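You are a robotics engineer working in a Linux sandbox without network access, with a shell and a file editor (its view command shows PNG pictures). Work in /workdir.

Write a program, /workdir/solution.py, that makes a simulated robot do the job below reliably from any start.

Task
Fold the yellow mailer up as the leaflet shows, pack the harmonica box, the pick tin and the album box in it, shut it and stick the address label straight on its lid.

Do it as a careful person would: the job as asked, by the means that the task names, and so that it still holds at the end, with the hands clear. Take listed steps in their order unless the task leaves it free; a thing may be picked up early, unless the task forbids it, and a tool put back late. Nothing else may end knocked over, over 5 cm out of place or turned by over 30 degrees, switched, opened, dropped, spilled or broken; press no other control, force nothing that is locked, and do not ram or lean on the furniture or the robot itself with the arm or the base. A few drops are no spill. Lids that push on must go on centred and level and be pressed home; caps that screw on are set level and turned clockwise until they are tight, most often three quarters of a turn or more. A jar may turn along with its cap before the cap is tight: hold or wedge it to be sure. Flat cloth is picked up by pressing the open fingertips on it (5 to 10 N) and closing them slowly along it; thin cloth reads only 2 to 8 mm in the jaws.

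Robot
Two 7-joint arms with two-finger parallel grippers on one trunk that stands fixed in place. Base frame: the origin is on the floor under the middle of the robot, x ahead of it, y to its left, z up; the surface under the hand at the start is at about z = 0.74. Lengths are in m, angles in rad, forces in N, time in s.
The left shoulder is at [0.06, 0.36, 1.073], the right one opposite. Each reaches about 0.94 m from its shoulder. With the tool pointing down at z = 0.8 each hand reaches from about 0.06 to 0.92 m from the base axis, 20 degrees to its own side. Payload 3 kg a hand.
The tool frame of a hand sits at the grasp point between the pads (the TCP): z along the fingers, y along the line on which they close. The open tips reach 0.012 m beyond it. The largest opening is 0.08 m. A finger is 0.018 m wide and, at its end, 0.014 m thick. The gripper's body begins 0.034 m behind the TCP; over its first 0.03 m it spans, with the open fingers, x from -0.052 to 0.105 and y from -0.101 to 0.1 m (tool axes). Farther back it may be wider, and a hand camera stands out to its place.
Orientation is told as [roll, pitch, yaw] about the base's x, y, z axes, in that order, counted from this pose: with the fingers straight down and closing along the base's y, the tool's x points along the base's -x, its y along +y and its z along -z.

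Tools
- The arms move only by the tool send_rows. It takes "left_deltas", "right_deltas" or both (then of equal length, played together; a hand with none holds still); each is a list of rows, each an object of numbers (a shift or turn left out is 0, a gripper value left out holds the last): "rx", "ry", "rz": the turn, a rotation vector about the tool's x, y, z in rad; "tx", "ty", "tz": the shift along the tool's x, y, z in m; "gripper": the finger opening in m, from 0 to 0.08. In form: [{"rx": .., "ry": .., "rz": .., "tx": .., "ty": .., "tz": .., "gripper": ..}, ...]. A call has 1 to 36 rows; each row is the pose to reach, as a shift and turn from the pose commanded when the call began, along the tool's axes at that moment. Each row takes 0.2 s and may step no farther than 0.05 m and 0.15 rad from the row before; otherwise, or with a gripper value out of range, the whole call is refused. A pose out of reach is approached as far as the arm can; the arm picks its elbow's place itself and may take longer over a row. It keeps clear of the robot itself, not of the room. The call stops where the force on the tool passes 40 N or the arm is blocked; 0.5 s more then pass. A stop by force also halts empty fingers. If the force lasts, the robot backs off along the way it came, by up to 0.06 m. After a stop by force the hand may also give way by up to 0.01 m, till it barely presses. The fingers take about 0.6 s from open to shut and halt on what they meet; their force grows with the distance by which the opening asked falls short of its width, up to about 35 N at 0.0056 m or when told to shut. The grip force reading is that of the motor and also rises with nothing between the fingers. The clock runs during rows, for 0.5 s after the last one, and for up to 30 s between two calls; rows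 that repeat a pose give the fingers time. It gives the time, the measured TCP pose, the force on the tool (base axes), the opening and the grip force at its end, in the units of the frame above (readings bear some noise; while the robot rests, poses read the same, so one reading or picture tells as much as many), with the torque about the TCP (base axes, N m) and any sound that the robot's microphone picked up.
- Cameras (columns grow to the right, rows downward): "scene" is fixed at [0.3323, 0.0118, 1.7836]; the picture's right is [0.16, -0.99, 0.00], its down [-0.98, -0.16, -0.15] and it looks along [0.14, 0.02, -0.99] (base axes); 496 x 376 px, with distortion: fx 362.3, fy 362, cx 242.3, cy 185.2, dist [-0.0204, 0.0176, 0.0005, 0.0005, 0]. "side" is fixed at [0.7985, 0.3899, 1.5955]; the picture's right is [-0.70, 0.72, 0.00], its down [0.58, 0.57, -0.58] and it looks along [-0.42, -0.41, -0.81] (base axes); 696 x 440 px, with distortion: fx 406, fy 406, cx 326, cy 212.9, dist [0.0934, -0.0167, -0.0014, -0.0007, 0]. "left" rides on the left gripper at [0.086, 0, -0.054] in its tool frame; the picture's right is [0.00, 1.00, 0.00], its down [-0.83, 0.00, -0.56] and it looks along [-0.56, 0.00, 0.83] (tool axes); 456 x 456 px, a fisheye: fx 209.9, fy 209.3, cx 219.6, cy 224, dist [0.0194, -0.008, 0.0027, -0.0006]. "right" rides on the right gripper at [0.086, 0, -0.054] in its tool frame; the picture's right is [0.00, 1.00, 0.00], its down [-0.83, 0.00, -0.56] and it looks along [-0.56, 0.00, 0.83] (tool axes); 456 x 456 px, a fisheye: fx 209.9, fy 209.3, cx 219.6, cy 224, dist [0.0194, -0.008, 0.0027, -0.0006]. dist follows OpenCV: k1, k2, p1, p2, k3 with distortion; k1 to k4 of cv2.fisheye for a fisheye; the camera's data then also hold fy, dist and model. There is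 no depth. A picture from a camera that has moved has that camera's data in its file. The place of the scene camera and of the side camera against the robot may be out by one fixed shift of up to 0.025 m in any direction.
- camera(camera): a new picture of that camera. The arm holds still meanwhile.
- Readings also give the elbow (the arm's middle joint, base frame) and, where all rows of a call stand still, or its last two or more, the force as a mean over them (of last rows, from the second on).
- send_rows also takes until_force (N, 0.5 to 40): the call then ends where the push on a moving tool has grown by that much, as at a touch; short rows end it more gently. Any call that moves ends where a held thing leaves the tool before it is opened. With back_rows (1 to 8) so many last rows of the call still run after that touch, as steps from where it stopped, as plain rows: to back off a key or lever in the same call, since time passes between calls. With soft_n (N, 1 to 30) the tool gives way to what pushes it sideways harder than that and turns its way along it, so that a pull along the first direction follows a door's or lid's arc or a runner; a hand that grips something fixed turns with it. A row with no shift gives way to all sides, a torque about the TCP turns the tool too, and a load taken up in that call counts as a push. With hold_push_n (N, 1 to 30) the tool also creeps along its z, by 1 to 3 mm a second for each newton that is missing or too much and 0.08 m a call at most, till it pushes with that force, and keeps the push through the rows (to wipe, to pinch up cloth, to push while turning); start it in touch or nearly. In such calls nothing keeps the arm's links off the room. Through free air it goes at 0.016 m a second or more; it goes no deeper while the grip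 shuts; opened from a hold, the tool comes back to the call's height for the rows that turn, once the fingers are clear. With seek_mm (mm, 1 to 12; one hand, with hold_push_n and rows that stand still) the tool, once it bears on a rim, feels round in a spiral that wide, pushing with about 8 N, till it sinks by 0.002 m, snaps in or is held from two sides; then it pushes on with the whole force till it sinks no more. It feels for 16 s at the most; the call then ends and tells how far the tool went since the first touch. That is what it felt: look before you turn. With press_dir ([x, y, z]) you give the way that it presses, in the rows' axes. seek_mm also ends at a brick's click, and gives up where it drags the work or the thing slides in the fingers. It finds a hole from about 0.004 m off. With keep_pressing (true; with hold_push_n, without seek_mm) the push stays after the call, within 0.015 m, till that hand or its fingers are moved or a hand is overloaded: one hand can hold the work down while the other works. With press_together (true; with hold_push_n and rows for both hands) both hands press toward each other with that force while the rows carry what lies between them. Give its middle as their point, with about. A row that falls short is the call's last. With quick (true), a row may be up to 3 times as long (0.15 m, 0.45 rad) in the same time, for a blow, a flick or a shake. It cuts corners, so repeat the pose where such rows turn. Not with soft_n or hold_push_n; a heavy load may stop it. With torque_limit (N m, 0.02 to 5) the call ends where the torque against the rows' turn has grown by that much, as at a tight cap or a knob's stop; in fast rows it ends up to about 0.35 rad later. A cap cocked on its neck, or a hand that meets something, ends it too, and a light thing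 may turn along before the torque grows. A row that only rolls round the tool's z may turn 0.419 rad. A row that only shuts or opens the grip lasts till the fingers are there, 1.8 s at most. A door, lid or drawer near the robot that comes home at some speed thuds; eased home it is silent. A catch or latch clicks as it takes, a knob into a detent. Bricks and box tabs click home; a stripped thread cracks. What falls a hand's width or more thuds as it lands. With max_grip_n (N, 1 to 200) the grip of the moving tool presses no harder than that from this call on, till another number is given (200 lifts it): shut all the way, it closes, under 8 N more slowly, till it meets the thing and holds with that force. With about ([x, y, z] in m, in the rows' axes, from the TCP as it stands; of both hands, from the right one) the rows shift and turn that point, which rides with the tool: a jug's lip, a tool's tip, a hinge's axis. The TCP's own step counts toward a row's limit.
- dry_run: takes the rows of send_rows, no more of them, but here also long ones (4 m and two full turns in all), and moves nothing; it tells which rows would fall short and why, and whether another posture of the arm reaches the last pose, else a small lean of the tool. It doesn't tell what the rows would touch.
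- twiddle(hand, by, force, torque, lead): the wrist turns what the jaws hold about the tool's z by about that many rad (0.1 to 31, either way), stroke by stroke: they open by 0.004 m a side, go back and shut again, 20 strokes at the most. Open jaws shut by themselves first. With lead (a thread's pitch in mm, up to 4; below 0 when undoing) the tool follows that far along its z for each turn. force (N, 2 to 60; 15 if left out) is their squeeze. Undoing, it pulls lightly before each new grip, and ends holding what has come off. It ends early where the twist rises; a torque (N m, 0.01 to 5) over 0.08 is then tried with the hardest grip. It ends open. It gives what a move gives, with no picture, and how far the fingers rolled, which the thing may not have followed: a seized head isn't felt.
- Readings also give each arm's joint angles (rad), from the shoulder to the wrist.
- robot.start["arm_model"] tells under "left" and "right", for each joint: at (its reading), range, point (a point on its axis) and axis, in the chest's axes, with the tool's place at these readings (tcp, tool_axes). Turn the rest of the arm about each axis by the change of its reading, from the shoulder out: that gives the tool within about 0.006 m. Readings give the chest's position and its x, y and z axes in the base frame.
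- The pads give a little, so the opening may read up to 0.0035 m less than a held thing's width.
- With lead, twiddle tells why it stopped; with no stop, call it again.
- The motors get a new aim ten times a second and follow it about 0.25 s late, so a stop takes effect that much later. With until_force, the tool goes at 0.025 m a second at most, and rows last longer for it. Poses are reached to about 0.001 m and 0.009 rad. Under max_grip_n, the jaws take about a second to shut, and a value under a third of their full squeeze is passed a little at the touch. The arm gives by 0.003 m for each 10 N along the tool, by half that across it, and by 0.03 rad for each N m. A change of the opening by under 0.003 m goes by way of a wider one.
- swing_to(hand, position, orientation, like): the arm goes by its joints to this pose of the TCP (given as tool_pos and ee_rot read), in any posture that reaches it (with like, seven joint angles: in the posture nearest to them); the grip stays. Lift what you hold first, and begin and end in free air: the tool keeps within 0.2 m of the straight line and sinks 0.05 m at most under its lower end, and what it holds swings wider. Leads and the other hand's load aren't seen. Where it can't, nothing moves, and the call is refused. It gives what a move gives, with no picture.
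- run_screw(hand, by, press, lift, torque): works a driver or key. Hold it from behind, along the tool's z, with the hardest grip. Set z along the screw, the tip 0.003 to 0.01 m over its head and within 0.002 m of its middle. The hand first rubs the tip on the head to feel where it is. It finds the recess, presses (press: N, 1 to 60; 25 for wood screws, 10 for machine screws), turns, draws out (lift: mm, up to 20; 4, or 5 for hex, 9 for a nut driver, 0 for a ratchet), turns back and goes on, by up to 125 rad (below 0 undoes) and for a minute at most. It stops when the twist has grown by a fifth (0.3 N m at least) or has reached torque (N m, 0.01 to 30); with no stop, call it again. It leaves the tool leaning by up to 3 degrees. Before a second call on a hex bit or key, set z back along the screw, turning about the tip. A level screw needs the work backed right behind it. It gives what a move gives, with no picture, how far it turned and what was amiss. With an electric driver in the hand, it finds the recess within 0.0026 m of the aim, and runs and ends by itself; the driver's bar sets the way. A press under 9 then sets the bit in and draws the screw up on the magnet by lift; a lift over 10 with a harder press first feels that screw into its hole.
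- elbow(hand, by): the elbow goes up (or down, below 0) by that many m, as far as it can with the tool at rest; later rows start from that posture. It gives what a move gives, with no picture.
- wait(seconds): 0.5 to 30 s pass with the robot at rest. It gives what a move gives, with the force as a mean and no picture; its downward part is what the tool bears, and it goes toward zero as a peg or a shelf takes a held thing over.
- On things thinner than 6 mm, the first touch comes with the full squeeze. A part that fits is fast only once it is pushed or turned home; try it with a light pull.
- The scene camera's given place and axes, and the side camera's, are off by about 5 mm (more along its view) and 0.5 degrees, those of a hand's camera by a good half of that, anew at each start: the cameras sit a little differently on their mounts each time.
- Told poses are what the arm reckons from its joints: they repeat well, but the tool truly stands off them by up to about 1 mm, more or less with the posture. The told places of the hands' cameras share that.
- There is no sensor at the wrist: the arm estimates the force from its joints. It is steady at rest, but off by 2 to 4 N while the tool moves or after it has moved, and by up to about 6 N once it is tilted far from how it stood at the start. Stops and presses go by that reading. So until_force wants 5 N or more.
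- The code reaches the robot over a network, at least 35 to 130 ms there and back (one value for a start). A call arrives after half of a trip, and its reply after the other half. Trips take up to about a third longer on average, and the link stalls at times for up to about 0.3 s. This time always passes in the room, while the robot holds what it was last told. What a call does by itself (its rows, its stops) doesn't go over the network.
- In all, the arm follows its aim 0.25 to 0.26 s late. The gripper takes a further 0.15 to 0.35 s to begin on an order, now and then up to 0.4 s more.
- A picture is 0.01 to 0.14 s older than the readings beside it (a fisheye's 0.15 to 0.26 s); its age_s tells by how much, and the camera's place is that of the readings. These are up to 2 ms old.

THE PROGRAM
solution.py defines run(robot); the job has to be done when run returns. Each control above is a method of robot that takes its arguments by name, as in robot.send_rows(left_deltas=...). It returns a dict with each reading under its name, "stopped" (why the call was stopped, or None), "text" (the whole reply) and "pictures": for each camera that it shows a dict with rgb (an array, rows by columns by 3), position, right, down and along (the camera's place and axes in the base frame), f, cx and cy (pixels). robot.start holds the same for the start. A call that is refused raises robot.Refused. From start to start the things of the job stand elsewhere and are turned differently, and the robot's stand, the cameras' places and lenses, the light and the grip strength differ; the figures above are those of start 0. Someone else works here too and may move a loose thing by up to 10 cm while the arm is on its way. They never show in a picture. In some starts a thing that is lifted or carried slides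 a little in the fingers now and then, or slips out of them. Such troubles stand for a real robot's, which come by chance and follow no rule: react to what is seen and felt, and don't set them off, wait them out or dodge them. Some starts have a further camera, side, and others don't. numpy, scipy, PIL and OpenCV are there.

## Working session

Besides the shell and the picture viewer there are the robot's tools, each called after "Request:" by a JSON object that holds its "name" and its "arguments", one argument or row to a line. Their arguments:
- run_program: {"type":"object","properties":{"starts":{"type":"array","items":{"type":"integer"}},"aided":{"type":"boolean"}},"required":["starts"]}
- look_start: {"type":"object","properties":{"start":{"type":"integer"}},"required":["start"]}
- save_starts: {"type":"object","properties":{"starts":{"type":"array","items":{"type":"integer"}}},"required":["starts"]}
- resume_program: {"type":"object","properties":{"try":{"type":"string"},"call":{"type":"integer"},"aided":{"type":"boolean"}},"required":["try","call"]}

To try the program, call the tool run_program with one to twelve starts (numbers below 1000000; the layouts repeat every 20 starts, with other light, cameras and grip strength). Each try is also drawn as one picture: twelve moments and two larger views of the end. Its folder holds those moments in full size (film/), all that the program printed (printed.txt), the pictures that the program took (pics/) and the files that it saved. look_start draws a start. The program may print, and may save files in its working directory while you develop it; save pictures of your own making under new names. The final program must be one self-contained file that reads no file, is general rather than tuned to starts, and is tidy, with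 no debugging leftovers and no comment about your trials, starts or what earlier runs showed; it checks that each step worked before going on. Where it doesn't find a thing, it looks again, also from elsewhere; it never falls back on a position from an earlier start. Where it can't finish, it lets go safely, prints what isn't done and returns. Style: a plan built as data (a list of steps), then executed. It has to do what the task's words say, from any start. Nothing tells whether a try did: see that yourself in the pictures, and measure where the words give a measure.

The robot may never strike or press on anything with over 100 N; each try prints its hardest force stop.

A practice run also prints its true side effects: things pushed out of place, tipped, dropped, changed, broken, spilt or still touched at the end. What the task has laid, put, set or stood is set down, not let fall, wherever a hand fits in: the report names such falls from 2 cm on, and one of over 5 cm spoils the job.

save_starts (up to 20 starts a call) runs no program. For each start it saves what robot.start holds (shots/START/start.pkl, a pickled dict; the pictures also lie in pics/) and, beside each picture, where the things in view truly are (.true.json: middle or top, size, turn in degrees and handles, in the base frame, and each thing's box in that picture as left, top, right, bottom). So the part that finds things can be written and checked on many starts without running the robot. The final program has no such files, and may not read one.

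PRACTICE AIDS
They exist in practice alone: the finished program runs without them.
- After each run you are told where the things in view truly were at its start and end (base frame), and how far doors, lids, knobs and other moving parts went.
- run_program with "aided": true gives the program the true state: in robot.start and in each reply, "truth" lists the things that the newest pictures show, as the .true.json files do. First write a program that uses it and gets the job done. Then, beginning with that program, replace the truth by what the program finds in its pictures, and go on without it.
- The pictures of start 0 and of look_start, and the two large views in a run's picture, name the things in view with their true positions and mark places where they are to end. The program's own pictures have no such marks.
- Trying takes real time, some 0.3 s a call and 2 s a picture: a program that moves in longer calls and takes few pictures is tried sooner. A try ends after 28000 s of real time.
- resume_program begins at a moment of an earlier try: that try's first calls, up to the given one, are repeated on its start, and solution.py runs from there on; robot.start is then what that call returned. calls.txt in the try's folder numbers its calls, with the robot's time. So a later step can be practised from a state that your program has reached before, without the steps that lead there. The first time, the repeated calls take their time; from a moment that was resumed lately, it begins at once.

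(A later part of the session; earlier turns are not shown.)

Request:
{"name": "run_program", "arguments": {
  "starts": [500,502,504,509,514,519,501,503,505,508,510,517],
  "aided": true
}}

```text
start 500: the program ran to its end; ended at 1248 s after 525 calls; force stops 0; side effects: none; picture: runs/040_start500/film.png
truly, at the start (base frame, m): yellow mailer middle [0.486, 0.079, 0.742], turned 138.0 degrees; harmonica box middle [0.305, -0.247, 0.75], turned 3.0 degrees; yellow mailer inside top [0.483, 0.076, 0.743], turned 138.0 degrees; pick tin middle [0.629, -0.18, 0.748], turned 91.0 degrees; album box middle [0.439, -0.325, 0.748], turned 93.0 degrees; address label middle [0.527, 0.345, 0.815], turned -90.0 degrees; label feeder middle [0.566, 0.345, 0.777], turned -90.0 degrees; yellow mailer front wall middle [0.548, 0.147, 0.742], turned to -0.0 degrees (shut 90.0, open 0.0); yellow mailer right front ear middle [0.465, 0.22, 0.742], turned to -0.0 degrees (shut 90.0, open 0.0); yellow mailer left front ear middle [0.628, 0.072, 0.742], turned to -0.0 degrees (shut 90.0, open 0.0); yellow mailer right outer wall middle [0.394, 0.162, 0.742], turned to 0.0 degrees (shut 90.0, open 0.0); yellow mailer left lid wing middle [0.44, -0.125, 0.742], turned to -0.0 degrees (shut 90.0, open 0.0); yellow mailer right wall top middle [0.365, 0.189, 0.742], turned to -0.0 degrees (shut 90.0, open 0.0); yellow mailer left back ear middle [0.507, -0.062, 0.742], turned to -0.0 degrees (shut 90.0, open 0.0); yellow mailer left inner wall middle [0.635, -0.056, 0.742], turned to -0.0 degrees (shut 90.0, open 0.0); yellow mailer right inner wall middle [0.337, 0.214, 0.742], turned to -0.0 degrees (shut 90.0, open 0.0)
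truly, at the end (base frame, m): yellow mailer middle [0.473, -0.035, 0.741], turned -180.0 degrees; harmonica box middle [0.473, -0.039, 0.769], turned 0.0 degrees; yellow mailer inside top [0.473, -0.039, 0.743], turned -180.0 degrees; pick tin middle [0.448, -0.035, 0.751], turned 91.0 degrees; album box middle [0.499, -0.035, 0.751], turned -90.0 degrees; address label middle [0.449, -0.033, 0.812], turned -178.0 degrees; yellow mailer right wall top middle [0.388, -0.036, 0.813], turned to 90.1 degrees (shut 90.0, open 0.0); yellow mailer lid middle [0.473, -0.038, 0.81], turned to 93.6 degrees (shut 90.0, open 0.0); yellow mailer front wall middle [0.473, 0.021, 0.777], turned to 90.4 degrees (shut 90.0, open 0.0); yellow mailer tuck flap middle [0.473, 0.017, 0.776], turned to 85.8 degrees (shut 90.0, open 0.0); yellow mailer right front ear middle [0.388, -0.004, 0.775], turned to 89.5 degrees (shut 90.0, open 0.0); yellow mailer right lid wing middle [0.4, -0.04, 0.784], turned to 97.1 degrees (shut 90.0, open 0.0); yellow mailer left wall top middle [0.559, -0.035, 0.813], turned to 87.0 degrees (shut 90.0, open 0.0); yellow mailer right inner wall middle [0.392, -0.035, 0.778], turned to 89.3 degrees (shut 90.0, open 0.0); yellow mailer right outer wall middle [0.385, -0.036, 0.777], turned to 89.6 degrees (shut 90.0, open 0.0); yellow mailer back wall middle [0.474, -0.092, 0.777], turned to 88.8 degrees (shut 90.0, open 0.0)
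truly, parts that move: yellow mailer front wall turns from 90 (shut) to 0 (open) degrees: -0 at the start, -0 to 155.2 on the way, 90.4 at the end; yellow mailer right front ear turns from 90 (shut) to 0 (open) degrees: -0 at the start, -53.7 to 159.5 on the way, 89.5 at the end; yellow mailer left front ear turns from 90 (shut) to 0 (open) degrees: -0 at the start, -53.7 to 158.9 on the way, 89.5 at the end; yellow mailer right outer wall turns from 90 (shut) to 0 (open) degrees: 0 at the start, -1.3 to 90.4 on the way, 89.6 at the end; yellow mailer left lid wing turns from 90 (shut) to 0 (open) degrees: -0 at the start, -0 to 166.4 on the way, 96.4 at the end; yellow mailer right wall top turns from 90 (shut) to 0 (open) degrees: -0 at the start, -0.8 to 90.4 on the way, 90.1 at the end; yellow mailer left back ear turns from 90 (shut) to 0 (open) degrees: -0 at the start, -7.2 to 143.5 on the way, 89.5 at the end; yellow mailer left inner wall turns from 90 (shut) to 0 (open) degrees: -0 at the start, -0 to 121.5 on the way, 92.4 at the end
The mailer is folded, packed, shut and labelled.

start 502: the program ran to its end; ended at 1244 s after 526 calls; force stops 0; side effects: none; picture: runs/040_start502/film.png
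truly, at the start (base frame, m): yellow mailer middle [0.391, -0.049, 0.742], turned -60.0 degrees; harmonica box middle [0.348, -0.404, 0.75], turned 33.0 degrees; yellow mailer inside top [0.394, -0.047, 0.743], turned -60.0 degrees; pick tin middle [0.615, -0.41, 0.748], turned -127.0 degrees; album box middle [0.47, -0.348, 0.748], turned 33.0 degrees; address label middle [0.542, 0.223, 0.815], turned -87.0 degrees; yellow mailer lid middle [0.549, 0.042, 0.742], turned to -0.0 degrees (shut 90.0, open 0.0); yellow mailer right lid wing middle [0.6, -0.048, 0.742], turned to -0.0 degrees (shut 90.0, open 0.0); yellow mailer back wall middle [0.471, -0.003, 0.742], turned to -0.0 degrees (shut 90.0, open 0.0); yellow mailer right back ear middle [0.524, -0.1, 0.742], turned to -0.0 degrees (shut 90.0, open 0.0); yellow mailer tuck flap middle [0.624, 0.084, 0.741], turned to 0.0 degrees (shut 90.0, open 0.0); yellow mailer left lid wing middle [0.498, 0.131, 0.742], turned to -0.0 degrees (shut 90.0, open 0.0); yellow mailer right inner wall middle [0.49, -0.224, 0.742], turned to -0.0 degrees (shut 90.0, open 0.0); yellow mailer left back ear middle [0.415, 0.092, 0.742], turned to -0.0 degrees (shut 90.0, open 0.0); label feeder middle [0.58, 0.225, 0.777], turned -87.0 degrees; yellow mailer right outer wall middle [0.452, -0.157, 0.742], turned to 0.0 degrees (shut 90.0, open 0.0)
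truly, at the end (base frame, m): yellow mailer middle [0.472, -0.127, 0.741], turned -180.0 degrees; harmonica box middle [0.472, -0.132, 0.769], turned 0.0 degrees; yellow mailer inside top [0.472, -0.131, 0.743], turned -180.0 degrees; pick tin middle [0.447, -0.13, 0.751], turned 90.0 degrees; album box middle [0.497, -0.129, 0.751], turned 89.0 degrees; address label middle [0.451, -0.125, 0.812], turned -178.0 degrees; yellow mailer right wall top middle [0.387, -0.127, 0.813], turned to 89.3 degrees (shut 90.0, open 0.0); yellow mailer lid middle [0.472, -0.13, 0.81], turned to 93.4 degrees (shut 90.0, open 0.0); yellow mailer front wall middle [0.472, -0.071, 0.777], turned to 90.3 degrees (shut 90.0, open 0.0); yellow mailer tuck flap middle [0.472, -0.074, 0.776], turned to 86.1 degrees (shut 90.0, open 0.0); yellow mailer right front ear middle [0.387, -0.096, 0.775], turned to 89.5 degrees (shut 90.0, open 0.0); yellow mailer right lid wing middle [0.398, -0.131, 0.784], turned to 97.4 degrees (shut 90.0, open 0.0); yellow mailer left wall top middle [0.557, -0.127, 0.813], turned to 87.3 degrees (shut 90.0, open 0.0); yellow mailer right inner wall middle [0.391, -0.127, 0.778], turned to 90.1 degrees (shut 90.0, open 0.0); yellow mailer right outer wall middle [0.384, -0.127, 0.777], turned to 89.6 degrees (shut 90.0, open 0.0); yellow mailer back wall middle [0.472, -0.184, 0.777], turned to 89.0 degrees (shut 90.0, open 0.0)
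truly, parts that move: yellow mailer lid turns from 90 (shut) to 0 (open) degrees: -0 at the start, -87.9 to 93.8 on the way, 93.4 at the end; yellow mailer right lid wing turns from 90 (shut) to 0 (open) degrees: -0 at the start, -0 to 167 on the way, 97.4 at the end; yellow mailer back wall turns from 90 (shut) to 0 (open) degrees: -0 at the start, -0 to 140.7 on the way, 89 at the end; yellow mailer right back ear turns from 90 (shut) to 0 (open) degrees: -0 at the start, -9.3 to 145.5 on the way, 89.5 at the end; yellow mailer tuck flap turns from 90 (shut) to 0 (open) degrees: 0 at the start, -0.9 to 113.1 on the way, 86.1 at the end; yellow mailer left lid wing turns from 90 (shut) to 0 (open) degrees: -0 at the start, -0 to 166.6 on the way, 97.2 at the end; yellow mailer right inner wall turns from 90 (shut) to 0 (open) degrees: -0 at the start, -0 to 101.7 on the way, 90.1 at the end; yellow mailer left back ear turns from 90 (shut) to 0 (open) degrees: -0 at the start, -9.3 to 146.1 on the way, 89.5 at the end
The mailer is folded, packed, shut and labelled.

start 504: the program ran to its end; ended at 1241 s after 528 calls; force stops 1, the hardest at 40 N; side effects: none; picture: runs/040_start504/film.png
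truly, at the start (base frame, m): yellow mailer middle [0.411, -0.015, 0.742], turned -78.0 degrees; harmonica box middle [0.45, -0.306, 0.75], turned -100.0 degrees; yellow mailer inside top [0.415, -0.015, 0.743], turned -78.0 degrees; pick tin middle [0.27, -0.259, 0.748], turned -56.0 degrees; album box middle [0.363, -0.315, 0.748], turned 69.0 degrees; address label middle [0.587, 0.274, 0.815], turned -105.0 degrees; yellow mailer back wall middle [0.502, 0.004, 0.742], turned to -0.0 degrees (shut 90.0, open 0.0); yellow mailer left back ear middle [0.477, 0.111, 0.742], turned to -0.0 degrees (shut 90.0, open 0.0); yellow mailer right inner wall middle [0.454, -0.212, 0.742], turned to 0.0 degrees (shut 90.0, open 0.0); yellow mailer lid middle [0.59, 0.023, 0.742], turned to -0.0 degrees (shut 90.0, open 0.0); yellow mailer left outer wall middle [0.385, 0.106, 0.742], turned to 0.0 degrees (shut 90.0, open 0.0); yellow mailer left lid wing middle [0.568, 0.124, 0.742], turned to -0.0 degrees (shut 90.0, open 0.0); yellow mailer left wall top middle [0.377, 0.144, 0.742], turned to -0.0 degrees (shut 90.0, open 0.0); yellow mailer right back ear middle [0.523, -0.104, 0.742], turned to -0.0 degrees (shut 90.0, open 0.0); yellow mailer right wall top middle [0.446, -0.175, 0.742], turned to 0.0 degrees (shut 90.0, open 0.0); yellow mailer right lid wing middle [0.611, -0.078, 0.742], turned to -0.0 degrees (shut 90.0, open 0.0)
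truly, at the end (base frame, m): yellow mailer middle [0.46, -0.084, 0.741], turned -180.0 degrees; harmonica box middle [0.46, -0.088, 0.769], turned -179.0 degrees; yellow mailer inside top [0.46, -0.088, 0.743], turned -180.0 degrees; pick tin middle [0.435, -0.085, 0.751], turned 90.0 degrees; album box middle [0.485, -0.085, 0.751], turned -90.0 degrees; address label middle [0.439, -0.08, 0.812], turned -180.0 degrees; yellow mailer right wall top middle [0.375, -0.085, 0.813], turned to 89.8 degrees (shut 90.0, open 0.0); yellow mailer lid middle [0.46, -0.086, 0.81], turned to 92.9 degrees (shut 90.0, open 0.0); yellow mailer front wall middle [0.459, -0.028, 0.777], turned to 90.3 degrees (shut 90.0, open 0.0); yellow mailer tuck flap middle [0.46, -0.031, 0.776], turned to 86.7 degrees (shut 90.0, open 0.0); yellow mailer right front ear middle [0.375, -0.054, 0.776], turned to 89.5 degrees (shut 90.0, open 0.0); yellow mailer right lid wing middle [0.386, -0.088, 0.784], turned to 96.5 degrees (shut 90.0, open 0.0); yellow mailer left wall top middle [0.545, -0.084, 0.813], turned to 87.0 degrees (shut 90.0, open 0.0); yellow mailer right inner wall middle [0.378, -0.085, 0.778], turned to 89.6 degrees (shut 90.0, open 0.0); yellow mailer right outer wall middle [0.371, -0.085, 0.777], turned to 89.6 degrees (shut 90.0, open 0.0); yellow mailer back wall middle [0.46, -0.141, 0.777], turned to 89.6 degrees (shut 90.0, open 0.0)
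truly, parts that move: yellow mailer back wall turns from 90 (shut) to 0 (open) degrees: -0 at the start, -0 to 140.2 on the way, 89.6 at the end; yellow mailer left back ear turns from 90 (shut) to 0 (open) degrees: -0 at the start, -8.2 to 145.8 on the way, 89.5 at the end; yellow mailer right inner wall turns from 90 (shut) to 0 (open) degrees: 0 at the start, 0 to 106.2 on the way, 89.6 at the end; yellow mailer lid turns from 90 (shut) to 0 (open) degrees: -0 at the start, -88.7 to 93.4 on the way, 92.9 at the end; yellow mailer left outer wall turns from 90 (shut) to 0 (open) degrees: 0 at the start, 0 to 90.4 on the way, 89.6 at the end; yellow mailer left lid wing turns from 90 (shut) to 0 (open) degrees: -0 at the start, -0 to 166.1 on the way, 96.8 at the end; yellow mailer left wall top turns from 90 (shut) to 0 (open) degrees: -0 at the start, -0 to 88.5 on the way, 87 at the end; yellow mailer right back ear turns from 90 (shut) to 0 (open) degrees: -0 at the start, -8.2 to 145.3 on the way, 89.5 at the end
The mailer is folded, packed, shut and labelled.

start 509: the program ran to its end; ended at 273 s after 161 calls; force stops 0; side effects: harmonica box was let fall 3 cm into its place; picture: runs/040_start509/film.png
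truly, at the start (base frame, m): yellow mailer middle [0.471, 0.091, 0.742], turned -97.0 degrees; harmonica box middle [0.318, -0.183, 0.75], turned 88.0 degrees; yellow mailer inside top [0.475, 0.09, 0.743], turned -97.0 degrees; pick tin middle [0.459, -0.188, 0.748], turned -125.0 degrees; album box middle [0.38, -0.203, 0.748], turned -91.0 degrees; address label middle [0.638, 0.313, 0.815], turned -70.0 degrees; yellow mailer left outer wall middle [0.487, 0.214, 0.742], turned to 0.0 degrees (shut 90.0, open 0.0); yellow mailer left wall top middle [0.492, 0.252, 0.742], turned to -0.0 degrees (shut 90.0, open 0.0); yellow mailer left inner wall middle [0.497, 0.29, 0.742], turned to -0.0 degrees (shut 90.0, open 0.0); yellow mailer left front ear middle [0.395, 0.211, 0.742], turned to -0.0 degrees (shut 90.0, open 0.0); yellow mailer left back ear middle [0.575, 0.188, 0.742], turned to -0.0 degrees (shut 90.0, open 0.0); yellow mailer front wall middle [0.38, 0.102, 0.742], turned to -0.0 degrees (shut 90.0, open 0.0); label feeder middle [0.674, 0.327, 0.777], turned -70.0 degrees; yellow mailer back wall middle [0.563, 0.079, 0.742], turned to -0.0 degrees (shut 90.0, open 0.0); yellow mailer right lid wing middle [0.639, -0.035, 0.742], turned to -0.0 degrees (shut 90.0, open 0.0); yellow mailer left lid wing middle [0.665, 0.17, 0.742], turned to -0.0 degrees (shut 90.0, open 0.0)
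truly, at the end (base frame, m): yellow mailer middle [0.471, 0.091, 0.742], turned -97.0 degrees; harmonica box middle [0.326, -0.182, 0.75], turned 88.0 degrees; yellow mailer inside top [0.475, 0.09, 0.743], turned -97.0 degrees; pick tin middle [0.459, -0.188, 0.748], turned -125.0 degrees; album box middle [0.38, -0.204, 0.748], turned -91.0 degrees; address label middle [0.638, 0.313, 0.815], turned -70.0 degrees; yellow mailer right inner wall middle [0.446, -0.109, 0.742], turned to -0.0 degrees (shut 90.0, open 0.0); yellow mailer right wall top middle [0.451, -0.071, 0.742], turned to -0.0 degrees (shut 90.0, open 0.0); yellow mailer left wall top middle [0.492, 0.252, 0.742], turned to -0.0 degrees (shut 90.0, open 0.0); yellow mailer left inner wall middle [0.497, 0.29, 0.742], turned to -0.0 degrees (shut 90.0, open 0.0); yellow mailer right outer wall middle [0.456, -0.032, 0.742], turned to 0.0 degrees (shut 90.0, open 0.0); yellow mailer left outer wall middle [0.487, 0.214, 0.742], turned to 0.0 degrees (shut 90.0, open 0.0); yellow mailer left front ear middle [0.395, 0.211, 0.742], turned to -0.0 degrees (shut 90.0, open 0.0); yellow mailer right back ear middle [0.547, -0.03, 0.742], turned to -0.0 degrees (shut 90.0, open 0.0); yellow mailer right front ear middle [0.368, -0.007, 0.742], turned to -0.0 degrees (shut 90.0, open 0.0); yellow mailer left back ear middle [0.575, 0.188, 0.742], turned to -0.0 degrees (shut 90.0, open 0.0)
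truly, parts that move: yellow mailer left outer wall turns from 90 (shut) to 0 (open) degrees: 0 at the start, 0 to 0 on the way, 0 at the end; yellow mailer left wall top turns from 90 (shut) to 0 (open) degrees: -0 at the start, -0 to -0 on the way, -0 at the end; yellow mailer left inner wall turns from 90 (shut) to 0 (open) degrees: -0 at the start, -0 to -0 on the way, -0 at the end; yellow mailer left front ear turns from 90 (shut) to 0 (open) degrees: -0 at the start, -0 to -0 on the way, -0 at the end; yellow mailer left back ear turns from 90 (shut) to 0 (open) degrees: -0 at the start, -0 to -0 on the way, -0 at the end; yellow mailer front wall turns from 90 (shut) to 0 (open) degrees: -0 at the start, -0 to -0 on the way, -0 at the end; yellow mailer back wall turns from 90 (shut) to 0 (open) degrees: -0 at the start, -0 to -0 on the way, -0 at the end; yellow mailer right lid wing turns from 90 (shut) to 0 (open) degrees: -0 at the start, -0 to -0 on the way, -0 at the end
Could not raise the front wall: 8 tries to make room failed

start 514: the program ran to its end; ended at 1279 s after 545 calls; force stops 2, the hardest at 40 N; side effects: none; picture: runs/040_start514/film.png
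truly, at the start (base frame, m): yellow mailer middle [0.559, 0.024, 0.742], turned 20.0 degrees; harmonica box middle [0.431, -0.228, 0.75], turned -3.0 degrees; yellow mailer inside top [0.558, 0.028, 0.743], turned 20.0 degrees; pick tin middle [0.763, -0.146, 0.748], turned -1.0 degrees; album box middle [0.612, -0.251, 0.748], turned 49.0 degrees; address label middle [0.699, 0.291, 0.815], turned -79.0 degrees; yellow mailer right lid wing middle [0.596, 0.23, 0.742], turned to -0.0 degrees (shut 90.0, open 0.0); yellow mailer right back ear middle [0.633, 0.146, 0.742], turned to -0.0 degrees (shut 90.0, open 0.0); yellow mailer lid middle [0.498, 0.196, 0.742], turned to -0.0 degrees (shut 90.0, open 0.0); label feeder middle [0.738, 0.298, 0.777], turned -79.0 degrees; yellow mailer back wall middle [0.528, 0.111, 0.742], turned to -0.0 degrees (shut 90.0, open 0.0); yellow mailer left front ear middle [0.485, -0.098, 0.742], turned to -0.0 degrees (shut 90.0, open 0.0); yellow mailer tuck flap middle [0.469, 0.277, 0.741], turned to 0.0 degrees (shut 90.0, open 0.0); yellow mailer front wall middle [0.59, -0.063, 0.742], turned to -0.0 degrees (shut 90.0, open 0.0); yellow mailer right outer wall middle [0.676, 0.065, 0.742], turned to 0.0 degrees (shut 90.0, open 0.0); yellow mailer right wall top middle [0.712, 0.078, 0.742], turned to -0.0 degrees (shut 90.0, open 0.0)
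truly, at the end (base frame, m): yellow mailer middle [0.474, -0.038, 0.741], turned 180.0 degrees; harmonica box middle [0.472, -0.042, 0.769], turned -1.0 degrees; yellow mailer inside top [0.474, -0.042, 0.743], turned 180.0 degrees; pick tin middle [0.448, -0.039, 0.751], turned -90.0 degrees; album box middle [0.498, -0.04, 0.751], turned -90.0 degrees; address label middle [0.453, -0.039, 0.812], turned 180.0 degrees; yellow mailer right wall top middle [0.389, -0.038, 0.813], turned to 88.6 degrees (shut 90.0, open 0.0); yellow mailer lid middle [0.474, -0.041, 0.81], turned to 93.4 degrees (shut 90.0, open 0.0); yellow mailer front wall middle [0.474, 0.018, 0.777], turned to 90.4 degrees (shut 90.0, open 0.0); yellow mailer tuck flap middle [0.474, 0.015, 0.776], turned to 86.0 degrees (shut 90.0, open 0.0); yellow mailer right front ear middle [0.389, -0.007, 0.775], turned to 89.5 degrees (shut 90.0, open 0.0); yellow mailer right lid wing middle [0.4, -0.042, 0.784], turned to 96.9 degrees (shut 90.0, open 0.0); yellow mailer left wall top middle [0.559, -0.038, 0.813], turned to 87.9 degrees (shut 90.0, open 0.0); yellow mailer right inner wall middle [0.393, -0.038, 0.778], turned to 90.8 degrees (shut 90.0, open 0.0); yellow mailer right outer wall middle [0.385, -0.038, 0.777], turned to 89.6 degrees (shut 90.0, open 0.0); yellow mailer back wall middle [0.474, -0.095, 0.777], turned to 89.0 degrees (shut 90.0, open 0.0)
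truly, parts that move: yellow mailer right lid wing turns from 90 (shut) to 0 (open) degrees: -0 at the start, -0 to 166.5 on the way, 96.9 at the end; yellow mailer right back ear turns from 90 (shut) to 0 (open) degrees: -0 at the start, -8 to 142.5 on the way, 89.5 at the end; yellow mailer lid turns from 90 (shut) to 0 (open) degrees: -0 at the start, -88 to 93.7 on the way, 93.4 at the end; yellow mailer back wall turns from 90 (shut) to 0 (open) degrees: -0 at the start, -0 to 140.1 on the way, 89 at the end; yellow mailer left front ear turns from 90 (shut) to 0 (open) degrees: -0 at the start, -53.7 to 159.6 on the way, 89.5 at the end; yellow mailer tuck flap turns from 90 (shut) to 0 (open) degrees: 0 at the start, -1.3 to 110.8 on the way, 86 at the end; yellow mailer front wall turns from 90 (shut) to 0 (open) degrees: -0 at the start, -0 to 155.2 on the way, 90.4 at the end; yellow mailer right outer wall turns from 90 (shut) to 0 (open) degrees: 0 at the start, -1.2 to 90.4 on the way, 89.6 at the end
The mailer is folded, packed, shut and labelled.

start 519: the program ran to its end; ended at 1906 s after 732 calls; force stops 1, the hardest at 40 N; side effects: none; picture: runs/040_start519/film.png
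truly, at the start (base frame, m): yellow mailer middle [0.48, -0.084, 0.742], turned 9.0 degrees; harmonica box middle [0.302, -0.297, 0.75], turned 80.0 degrees; yellow mailer inside top [0.479, -0.08, 0.743], turned 9.0 degrees; pick tin middle [0.48, -0.298, 0.748], turned -98.0 degrees; album box middle [0.603, -0.323, 0.748], turned -30.0 degrees; address label middle [0.527, 0.345, 0.815], turned -90.0 degrees; yellow mailer right lid wing middle [0.553, 0.112, 0.742], turned to -0.0 degrees (shut 90.0, open 0.0); yellow mailer right back ear middle [0.574, 0.023, 0.742], turned to -0.0 degrees (shut 90.0, open 0.0); yellow mailer lid middle [0.451, 0.096, 0.742], turned to -0.0 degrees (shut 90.0, open 0.0); yellow mailer tuck flap middle [0.437, 0.182, 0.741], turned to 0.0 degrees (shut 90.0, open 0.0); yellow mailer back wall middle [0.465, 0.007, 0.742], turned to -0.0 degrees (shut 90.0, open 0.0); label feeder middle [0.566, 0.345, 0.777], turned -90.0 degrees; yellow mailer right wall top middle [0.641, -0.058, 0.742], turned to -0.0 degrees (shut 90.0, open 0.0); yellow mailer right outer wall middle [0.602, -0.064, 0.742], turned to 0.0 degrees (shut 90.0, open 0.0); yellow mailer right inner wall middle [0.678, -0.052, 0.742], turned to -0.0 degrees (shut 90.0, open 0.0); leaflet middle [0.874, 0.02, 0.873], turned -90.0 degrees
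truly, at the end (base frame, m): yellow mailer middle [0.487, -0.131, 0.741], turned -87.0 degrees; harmonica box middle [0.71, -0.34, 0.75], turned 0.0 degrees; yellow mailer inside top [0.491, -0.131, 0.743], turned -87.0 degrees; pick tin middle [0.341, 0.232, 0.748], turned -135.0 degrees; album box middle [0.292, 0.167, 0.748], turned 45.0 degrees; address label middle [0.527, 0.345, 0.815], turned -90.0 degrees; yellow mailer tuck flap middle [0.553, -0.128, 0.954], turned to -0.5 degrees (shut 90.0, open 0.0); yellow mailer left lid wing middle [0.544, -0.025, 0.867], turned to 0.0 degrees (shut 90.0, open 0.0); yellow mailer right lid wing middle [0.553, -0.231, 0.867], turned to 0.0 degrees (shut 90.0, open 0.0); yellow mailer left wall top middle [0.483, -0.046, 0.813], turned to 86.3 degrees (shut 90.0, open 0.0); yellow mailer lid middle [0.549, -0.128, 0.867], turned to -0.3 degrees (shut 90.0, open 0.0); yellow mailer left outer wall middle [0.483, -0.042, 0.777], turned to 89.6 degrees (shut 90.0, open 0.0); yellow mailer right front ear middle [0.46, -0.217, 0.776], turned to 91.1 degrees (shut 90.0, open 0.0); yellow mailer left inner wall middle [0.484, -0.05, 0.778], turned to 93.1 degrees (shut 90.0, open 0.0); yellow mailer left front ear middle [0.452, -0.047, 0.776], turned to 89.5 degrees (shut 90.0, open 0.0); yellow mailer left back ear middle [0.516, -0.044, 0.777], turned to 89.5 degrees (shut 90.0, open 0.0)
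truly, parts that move: yellow mailer right lid wing turns from 90 (shut) to 0 (open) degrees: -0 at the start, -0 to 0.1 on the way, 0 at the end; yellow mailer right back ear turns from 90 (shut) to 0 (open) degrees: -0 at the start, -7.6 to 144.4 on the way, 81.5 at the end; yellow mailer lid turns from 90 (shut) to 0 (open) degrees: -0 at the start, -3 to 1.9 on the way, -0.3 at the end; yellow mailer tuck flap turns from 90 (shut) to 0 (open) degrees: 0 at the start, -1 to 2.3 on the way, -0.5 at the end; yellow mailer back wall turns from 90 (shut) to 0 (open) degrees: -0 at the start, -0 to 139.9 on the way, 87.9 at the end; yellow mailer right wall top turns from 90 (shut) to 0 (open) degrees: -0 at the start, -0.8 to 0.1 on the way, -0.7 at the end; yellow mailer right outer wall turns from 90 (shut) to 0 (open) degrees: 0 at the start, -0.6 to 1.2 on the way, 0.1 at the end; yellow mailer right inner wall turns from 90 (shut) to 0 (open) degrees: -0 at the start, -0 to 1 on the way, 0.6 at the end
Could not roll the left side wall: 8 tries to roll the left side wall failed

start 501: the program ran to its end; ended at 1255 s after 540 calls; force stops 1, the hardest at 40 N; side effects: none; picture: runs/040_start501/film.png
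truly, at the start (base frame, m): yellow mailer middle [0.459, 0.008, 0.742], turned -38.0 degrees; harmonica box middle [0.386, -0.168, 0.75], turned -25.0 degrees; yellow mailer inside top [0.461, 0.012, 0.743], turned -38.0 degrees; pick tin middle [0.546, -0.204, 0.748], turned -79.0 degrees; album box middle [0.712, -0.227, 0.748], turned 42.0 degrees; address label middle [0.636, 0.343, 0.815], turned -70.0 degrees; yellow mailer tuck flap middle [0.625, 0.22, 0.741], turned to 0.0 degrees (shut 90.0, open 0.0); yellow mailer lid middle [0.571, 0.152, 0.742], turned to -0.0 degrees (shut 90.0, open 0.0); label feeder middle [0.672, 0.357, 0.777], turned -70.0 degrees; yellow mailer right lid wing middle [0.652, 0.088, 0.742], turned to -0.0 degrees (shut 90.0, open 0.0); yellow mailer left lid wing middle [0.49, 0.215, 0.742], turned to -0.0 degrees (shut 90.0, open 0.0); yellow mailer back wall middle [0.516, 0.081, 0.742], turned to -0.0 degrees (shut 90.0, open 0.0); yellow mailer right back ear middle [0.601, 0.011, 0.742], turned to -0.0 degrees (shut 90.0, open 0.0); yellow mailer left back ear middle [0.428, 0.148, 0.742], turned to -0.0 degrees (shut 90.0, open 0.0); leaflet middle [0.937, 0.073, 0.873], turned -83.0 degrees; yellow mailer right outer wall middle [0.556, -0.068, 0.742], turned to 0.0 degrees (shut 90.0, open 0.0)
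truly, at the end (base frame, m): yellow mailer middle [0.467, -0.034, 0.741], turned -180.0 degrees; harmonica box middle [0.467, -0.038, 0.769], turned 180.0 degrees; yellow mailer inside top [0.467, -0.038, 0.743], turned -180.0 degrees; pick tin middle [0.442, -0.035, 0.751], turned 91.0 degrees; album box middle [0.493, -0.035, 0.751], turned 90.0 degrees; address label middle [0.444, -0.029, 0.812], turned 180.0 degrees; yellow mailer right wall top middle [0.382, -0.035, 0.813], turned to 88.7 degrees (shut 90.0, open 0.0); yellow mailer lid middle [0.467, -0.037, 0.81], turned to 93.2 degrees (shut 90.0, open 0.0); yellow mailer front wall middle [0.467, 0.022, 0.777], turned to 90.3 degrees (shut 90.0, open 0.0); yellow mailer tuck flap middle [0.467, 0.018, 0.776], turned to 86.3 degrees (shut 90.0, open 0.0); yellow mailer right front ear middle [0.382, -0.003, 0.775], turned to 89.5 degrees (shut 90.0, open 0.0); yellow mailer right lid wing middle [0.393, -0.039, 0.784], turned to 96.1 degrees (shut 90.0, open 0.0); yellow mailer left wall top middle [0.553, -0.034, 0.813], turned to 87.4 degrees (shut 90.0, open 0.0); yellow mailer right inner wall middle [0.386, -0.035, 0.778], turned to 90.7 degrees (shut 90.0, open 0.0); yellow mailer right outer wall middle [0.379, -0.035, 0.777], turned to 89.6 degrees (shut 90.0, open 0.0); yellow mailer back wall middle [0.468, -0.091, 0.777], turned to 89.2 degrees (shut 90.0, open 0.0)
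truly, parts that move: yellow mailer tuck flap turns from 90 (shut) to 0 (open) degrees: 0 at the start, -1.7 to 112.9 on the way, 86.3 at the end; yellow mailer lid turns from 90 (shut) to 0 (open) degrees: -0 at the start, -87.5 to 93.7 on the way, 93.2 at the end; yellow mailer right lid wing turns from 90 (shut) to 0 (open) degrees: -0 at the start, -0 to 164.8 on the way, 96.1 at the end; yellow mailer left lid wing turns from 90 (shut) to 0 (open) degrees: -0 at the start, -0 to 166.1 on the way, 96.8 at the end; yellow mailer back wall turns from 90 (shut) to 0 (open) degrees: -0 at the start, -0 to 139.5 on the way, 89.2 at the end; yellow mailer right back ear turns from 90 (shut) to 0 (open) degrees: -0 at the start, -6.7 to 144.1 on the way, 89.5 at the end; yellow mailer left back ear turns from 90 (shut) to 0 (open) degrees: -0 at the start, -6.7 to 144.8 on the way, 89.5 at the end; yellow mailer right outer wall turns from 90 (shut) to 0 (open) degrees: 0 at the start, -0.6 to 90.4 on the way, 89.6 at the end
The mailer is folded, packed, shut and labelled.

start 503: the program ran to its end; ended at 1343 s after 584 calls; force stops 1, the hardest at 40 N; side effects: none; picture: runs/040_start503/film.png
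truly, at the start (base frame, m): yellow mailer middle [0.516, -0.026, 0.742], turned -126.0 degrees; harmonica box middle [0.534, -0.255, 0.75], turned -48.0 degrees; yellow mailer inside top [0.519, -0.029, 0.743], turned -126.0 degrees; pick tin middle [0.701, -0.116, 0.751], turned -154.0 degrees; album box middle [0.653, -0.228, 0.751], turned 143.0 degrees; address label middle [0.692, 0.309, 0.815], turned -102.0 degrees; yellow mailer right lid wing middle [0.604, -0.216, 0.741], turned to 0.0 degrees (shut 90.0, open 0.0); yellow mailer right back ear middle [0.525, -0.169, 0.741], turned to 0.0 degrees (shut 90.0, open 0.0); yellow mailer left inner wall middle [0.633, 0.137, 0.741], turned to -0.0 degrees (shut 90.0, open 0.0); yellow mailer left wall top middle [0.611, 0.106, 0.741], turned to -0.0 degrees (shut 90.0, open 0.0); label feeder middle [0.731, 0.301, 0.777], turned -102.0 degrees; yellow mailer right inner wall middle [0.399, -0.19, 0.741], turned to 0.0 degrees (shut 90.0, open 0.0); yellow mailer left outer wall middle [0.588, 0.074, 0.742], turned to -0.0 degrees (shut 90.0, open 0.0); yellow mailer right wall top middle [0.421, -0.159, 0.741], turned to -0.0 degrees (shut 90.0, open 0.0); yellow mailer right outer wall middle [0.444, -0.127, 0.741], turned to -0.0 degrees (shut 90.0, open 0.0); yellow mailer left front ear middle [0.507, 0.116, 0.741], turned to -0.0 degrees (shut 90.0, open 0.0)
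truly, at the end (base frame, m): yellow mailer middle [0.472, -0.036, 0.741], turned 180.0 degrees; harmonica box middle [0.472, -0.04, 0.769], turned 179.0 degrees; yellow mailer inside top [0.472, -0.04, 0.743], turned 180.0 degrees; pick tin middle [0.447, -0.036, 0.751], turned -90.0 degrees; album box middle [0.497, -0.035, 0.751], turned 90.0 degrees; address label middle [0.45, -0.034, 0.812], turned 179.0 degrees; yellow mailer right wall top middle [0.387, -0.035, 0.813], turned to 88.7 degrees (shut 90.0, open 0.0); yellow mailer lid middle [0.472, -0.039, 0.81], turned to 93.8 degrees (shut 90.0, open 0.0); yellow mailer front wall middle [0.473, 0.02, 0.777], turned to 90.3 degrees (shut 90.0, open 0.0); yellow mailer tuck flap middle [0.473, 0.016, 0.776], turned to 85.6 degrees (shut 90.0, open 0.0); yellow mailer right front ear middle [0.387, -0.004, 0.775], turned to 89.5 degrees (shut 90.0, open 0.0); yellow mailer right lid wing middle [0.398, -0.04, 0.784], turned to 96.6 degrees (shut 90.0, open 0.0); yellow mailer left wall top middle [0.558, -0.036, 0.813], turned to 87.6 degrees (shut 90.0, open 0.0); yellow mailer right inner wall middle [0.391, -0.035, 0.778], turned to 90.8 degrees (shut 90.0, open 0.0); yellow mailer right outer wall middle [0.384, -0.035, 0.777], turned to 89.6 degrees (shut 90.0, open 0.0); yellow mailer back wall middle [0.472, -0.093, 0.777], turned to 88.6 degrees (shut 90.0, open 0.0)
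truly, parts that move: yellow mailer right lid wing turns from 90 (shut) to 0 (open) degrees: 0 at the start, 0 to 165.7 on the way, 96.6 at the end; yellow mailer right back ear turns from 90 (shut) to 0 (open) degrees: 0 at the start, -6.9 to 144 on the way, 89.5 at the end; yellow mailer left inner wall turns from 90 (shut) to 0 (open) degrees: -0 at the start, -0 to 123 on the way, 91.7 at the end; yellow mailer left wall top turns from 90 (shut) to 0 (open) degrees: -0 at the start, -0 to 89.3 on the way, 87.6 at the end; yellow mailer right inner wall turns from 90 (shut) to 0 (open) degrees: 0 at the start, 0 to 110.3 on the way, 90.8 at the end; yellow mailer left outer wall turns from 90 (shut) to 0 (open) degrees: -0 at the start, -0 to 90.4 on the way, 89.6 at the end; yellow mailer right wall top turns from 90 (shut) to 0 (open) degrees: -0 at the start, -0.7 to 90.8 on the way, 88.7 at the end; yellow mailer right outer wall turns from 90 (shut) to 0 (open) degrees: -0 at the start, -0.8 to 90.4 on the way, 89.6 at the end
The mailer is folded, packed, shut and labelled.

start 505: the program ran to its end; ended at 1174 s after 504 calls; force stops 0; side effects: none; picture: runs/040_start505/film.png
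truly, at the start (base frame, m): yellow mailer middle [0.469, -0.06, 0.741], turned -79.0 degrees; harmonica box middle [0.501, -0.264, 0.753], turned -2.0 degrees; yellow mailer inside top [0.473, -0.059, 0.743], turned -79.0 degrees; pick tin middle [0.604, -0.207, 0.748], turned -173.0 degrees; album box middle [0.703, -0.24, 0.748], turned -152.0 degrees; address label middle [0.684, 0.32, 0.815], turned -66.0 degrees; yellow mailer right inner wall middle [0.508, -0.257, 0.741], turned to 0.0 degrees (shut 90.0, open 0.0); yellow mailer right wall top middle [0.501, -0.22, 0.741], turned to 0.0 degrees (shut 90.0, open 0.0); yellow mailer right outer wall middle [0.493, -0.182, 0.741], turned to -0.0 degrees (shut 90.0, open 0.0); yellow mailer right back ear middle [0.579, -0.15, 0.741], turned to -0.0 degrees (shut 90.0, open 0.0); yellow mailer right front ear middle [0.402, -0.186, 0.741], turned to -0.0 degrees (shut 90.0, open 0.0); yellow mailer right lid wing middle [0.668, -0.125, 0.741], turned to 0.0 degrees (shut 90.0, open 0.0); yellow mailer back wall middle [0.559, -0.042, 0.741], turned to -0.0 degrees (shut 90.0, open 0.0); yellow mailer front wall middle [0.379, -0.078, 0.741], turned to 0.0 degrees (shut 90.0, open 0.0); yellow mailer left back ear middle [0.536, 0.066, 0.741], turned to 0.0 degrees (shut 90.0, open 0.0); yellow mailer left inner wall middle [0.429, 0.137, 0.741], turned to 0.0 degrees (shut 90.0, open 0.0)
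truly, at the end (base frame, m): yellow mailer middle [0.473, -0.037, 0.741], turned -179.0 degrees; harmonica box middle [0.471, -0.041, 0.769], turned 0.0 degrees; yellow mailer inside top [0.473, -0.041, 0.743], turned -179.0 degrees; pick tin middle [0.447, -0.037, 0.751], turned 92.0 degrees; album box middle [0.497, -0.037, 0.751], turned 91.0 degrees; address label middle [0.452, -0.034, 0.812], turned -179.0 degrees; yellow mailer right wall top middle [0.388, -0.038, 0.813], turned to 88.5 degrees (shut 90.0, open 0.0); yellow mailer lid middle [0.473, -0.04, 0.81], turned to 93.2 degrees (shut 90.0, open 0.0); yellow mailer front wall middle [0.472, 0.019, 0.777], turned to 90.4 degrees (shut 90.0, open 0.0); yellow mailer tuck flap middle [0.472, 0.016, 0.776], turned to 86.2 degrees (shut 90.0, open 0.0); yellow mailer right front ear middle [0.388, -0.007, 0.775], turned to 89.5 degrees (shut 90.0, open 0.0); yellow mailer left wall top middle [0.558, -0.036, 0.813], turned to 87.1 degrees (shut 90.0, open 0.0); yellow mailer right lid wing middle [0.399, -0.042, 0.784], turned to 96.0 degrees (shut 90.0, open 0.0); yellow mailer right inner wall middle [0.392, -0.038, 0.778], turned to 90.9 degrees (shut 90.0, open 0.0); yellow mailer right outer wall middle [0.385, -0.038, 0.777], turned to 89.6 degrees (shut 90.0, open 0.0); yellow mailer back wall middle [0.474, -0.094, 0.777], turned to 89.2 degrees (shut 90.0, open 0.0)
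truly, parts that move: yellow mailer right inner wall turns from 90 (shut) to 0 (open) degrees: 0 at the start, 0 to 109.5 on the way, 90.9 at the end; yellow mailer right wall top turns from 90 (shut) to 0 (open) degrees: 0 at the start, -0.7 to 90.3 on the way, 88.5 at the end; yellow mailer right outer wall turns from 90 (shut) to 0 (open) degrees: -0 at the start, -0 to 90.4 on the way, 89.6 at the end; yellow mailer right back ear turns from 90 (shut) to 0 (open) degrees: -0 at the start, -6.7 to 144.8 on the way, 89.5 at the end; yellow mailer right front ear turns from 90 (shut) to 0 (open) degrees: -0 at the start, -55.8 to 157.7 on the way, 89.5 at the end; yellow mailer right lid wing turns from 90 (shut) to 0 (open) degrees: 0 at the start, 0 to 164.7 on the way, 96 at the end; yellow mailer back wall turns from 90 (shut) to 0 (open) degrees: -0 at the start, -0 to 139.2 on the way, 89.2 at the end; yellow mailer front wall turns from 90 (shut) to 0 (open) degrees: 0 at the start, 0 to 155.8 on the way, 90.4 at the end
The mailer is folded, packed, shut and labelled.

start 508: the program ran to its end; ended at 1181 s after 507 calls; force stops 1, the hardest at 40 N; side effects: none; picture: runs/040_start508/film.png
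truly, at the start (base frame, m): yellow mailer middle [0.405, 0.011, 0.741], turned -77.0 degrees; harmonica box middle [0.384, -0.247, 0.75], turned 91.0 degrees; yellow mailer inside top [0.409, 0.012, 0.743], turned -77.0 degrees; pick tin middle [0.498, -0.278, 0.748], turned -19.0 degrees; album box middle [0.676, -0.143, 0.748], turned 86.0 degrees; address label middle [0.644, 0.381, 0.815], turned -63.0 degrees; label feeder middle [0.679, 0.399, 0.777], turned -63.0 degrees; yellow mailer right inner wall middle [0.451, -0.185, 0.741], turned to 0.0 degrees (shut 90.0, open 0.0); yellow mailer right wall top middle [0.442, -0.147, 0.741], turned to 0.0 degrees (shut 90.0, open 0.0); yellow mailer left lid wing middle [0.559, 0.153, 0.741], turned to 0.0 degrees (shut 90.0, open 0.0); yellow mailer right outer wall middle [0.434, -0.109, 0.741], turned to -0.0 degrees (shut 90.0, open 0.0); yellow mailer tuck flap middle [0.668, 0.072, 0.741], turned to -0.0 degrees (shut 90.0, open 0.0); yellow mailer right back ear middle [0.519, -0.075, 0.741], turned to 0.0 degrees (shut 90.0, open 0.0); yellow mailer right front ear middle [0.342, -0.117, 0.741], turned to -0.0 degrees (shut 90.0, open 0.0); yellow mailer lid middle [0.583, 0.053, 0.741], turned to -0.0 degrees (shut 90.0, open 0.0); yellow mailer left back ear middle [0.469, 0.139, 0.741], turned to 0.0 degrees (shut 90.0, open 0.0)
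truly, at the end (base frame, m): yellow mailer middle [0.469, -0.035, 0.741], turned -179.0 degrees; harmonica box middle [0.468, -0.038, 0.769], turned 1.0 degrees; yellow mailer inside top [0.469, -0.039, 0.743], turned -179.0 degrees; pick tin middle [0.444, -0.036, 0.751], turned 91.0 degrees; album box middle [0.494, -0.036, 0.751], turned 91.0 degrees; address label middle [0.445, -0.031, 0.812], turned -180.0 degrees; yellow mailer right wall top middle [0.384, -0.036, 0.813], turned to 89.1 degrees (shut 90.0, open 0.0); yellow mailer lid middle [0.469, -0.037, 0.81], turned to 93.2 degrees (shut 90.0, open 0.0); yellow mailer front wall middle [0.468, 0.021, 0.777], turned to 90.5 degrees (shut 90.0, open 0.0); yellow mailer tuck flap middle [0.468, 0.018, 0.776], turned to 86.3 degrees (shut 90.0, open 0.0); yellow mailer right front ear middle [0.384, -0.005, 0.775], turned to 89.5 degrees (shut 90.0, open 0.0); yellow mailer right lid wing middle [0.395, -0.04, 0.784], turned to 96.5 degrees (shut 90.0, open 0.0); yellow mailer left wall top middle [0.554, -0.034, 0.813], turned to 87.4 degrees (shut 90.0, open 0.0); yellow mailer right inner wall middle [0.388, -0.036, 0.778], turned to 90.3 degrees (shut 90.0, open 0.0); yellow mailer right outer wall middle [0.38, -0.036, 0.777], turned to 89.6 degrees (shut 90.0, open 0.0); yellow mailer back wall middle [0.47, -0.092, 0.777], turned to 89.2 degrees (shut 90.0, open 0.0)
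truly, parts that move: yellow mailer right inner wall turns from 90 (shut) to 0 (open) degrees: 0 at the start, 0 to 103.1 on the way, 90.3 at the end; yellow mailer right wall top turns from 90 (shut) to 0 (open) degrees: 0 at the start, -0.7 to 90.3 on the way, 89.1 at the end; yellow mailer left lid wing turns from 90 (shut) to 0 (open) degrees: 0 at the start, 0 to 165.1 on the way, 96.1 at the end; yellow mailer right outer wall turns from 90 (shut) to 0 (open) degrees: -0 at the start, -0.8 to 90.4 on the way, 89.6 at the end; yellow mailer tuck flap turns from 90 (shut) to 0 (open) degrees: -0 at the start, -0.9 to 111.9 on the way, 86.3 at the end; yellow mailer right back ear turns from 90 (shut) to 0 (open) degrees: 0 at the start, -8.1 to 144.9 on the way, 89.5 at the end; yellow mailer right front ear turns from 90 (shut) to 0 (open) degrees: -0 at the start, -55.1 to 158.3 on the way, 89.5 at the end; yellow mailer lid turns from 90 (shut) to 0 (open) degrees: -0 at the start, -87.8 to 93.5 on the way, 93.2 at the end
The mailer is folded, packed, shut and labelled.

start 510: the program ran to its end; ended at 1185 s after 498 calls; force stops 1, the hardest at 40 N; side effects: none; picture: runs/040_start510/film.png
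truly, at the start (base frame, m): yellow mailer middle [0.495, -0.134, 0.742], turned 50.0 degrees; harmonica box middle [0.56, -0.349, 0.75], turned 170.0 degrees; yellow mailer inside top [0.492, -0.131, 0.743], turned 50.0 degrees; pick tin middle [0.741, -0.255, 0.748], turned 37.0 degrees; album box middle [0.708, -0.463, 0.748], turned -13.0 degrees; address label middle [0.674, 0.128, 0.815], turned -82.0 degrees; yellow mailer right inner wall middle [0.624, 0.021, 0.742], turned to -0.0 degrees (shut 90.0, open 0.0); yellow mailer right wall top middle [0.6, -0.009, 0.742], turned to -0.0 degrees (shut 90.0, open 0.0); yellow mailer right outer wall middle [0.575, -0.039, 0.742], turned to -0.0 degrees (shut 90.0, open 0.0); label feeder middle [0.712, 0.134, 0.777], turned -82.0 degrees; yellow mailer right back ear middle [0.496, 0.009, 0.742], turned to -0.0 degrees (shut 90.0, open 0.0); yellow mailer right front ear middle [0.635, -0.107, 0.742], turned to -0.0 degrees (shut 90.0, open 0.0); yellow mailer left front ear middle [0.494, -0.277, 0.742], turned to 0.0 degrees (shut 90.0, open 0.0); yellow mailer left inner wall middle [0.367, -0.288, 0.742], turned to -0.0 degrees (shut 90.0, open 0.0); yellow mailer left wall top middle [0.391, -0.259, 0.742], turned to -0.0 degrees (shut 90.0, open 0.0); yellow mailer right lid wing middle [0.422, 0.062, 0.742], turned to -0.0 degrees (shut 90.0, open 0.0)
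truly, at the end (base frame, m): yellow mailer middle [0.447, -0.061, 0.741], turned -180.0 degrees; harmonica box middle [0.447, -0.065, 0.769], turned -180.0 degrees; yellow mailer inside top [0.447, -0.065, 0.743], turned -180.0 degrees; pick tin middle [0.423, -0.061, 0.751], turned -90.0 degrees; album box middle [0.473, -0.061, 0.751], turned -90.0 degrees; address label middle [0.425, -0.058, 0.812], turned -179.0 degrees; yellow mailer right wall top middle [0.362, -0.061, 0.813], turned to 89.3 degrees (shut 90.0, open 0.0); yellow mailer lid middle [0.447, -0.063, 0.81], turned to 92.7 degrees (shut 90.0, open 0.0); yellow mailer front wall middle [0.447, -0.004, 0.777], turned to 90.1 degrees (shut 90.0, open 0.0); yellow mailer tuck flap middle [0.447, -0.008, 0.776], turned to 86.8 degrees (shut 90.0, open 0.0); yellow mailer right front ear middle [0.362, -0.03, 0.776], turned to 89.5 degrees (shut 90.0, open 0.0); yellow mailer left wall top middle [0.532, -0.06, 0.813], turned to 86.9 degrees (shut 90.0, open 0.0); yellow mailer right lid wing middle [0.374, -0.065, 0.784], turned to 98.0 degrees (shut 90.0, open 0.0); yellow mailer right inner wall middle [0.366, -0.061, 0.778], turned to 90.1 degrees (shut 90.0, open 0.0); yellow mailer right outer wall middle [0.359, -0.061, 0.777], turned to 89.6 degrees (shut 90.0, open 0.0); yellow mailer back wall middle [0.447, -0.117, 0.777], turned to 89.7 degrees (shut 90.0, open 0.0)
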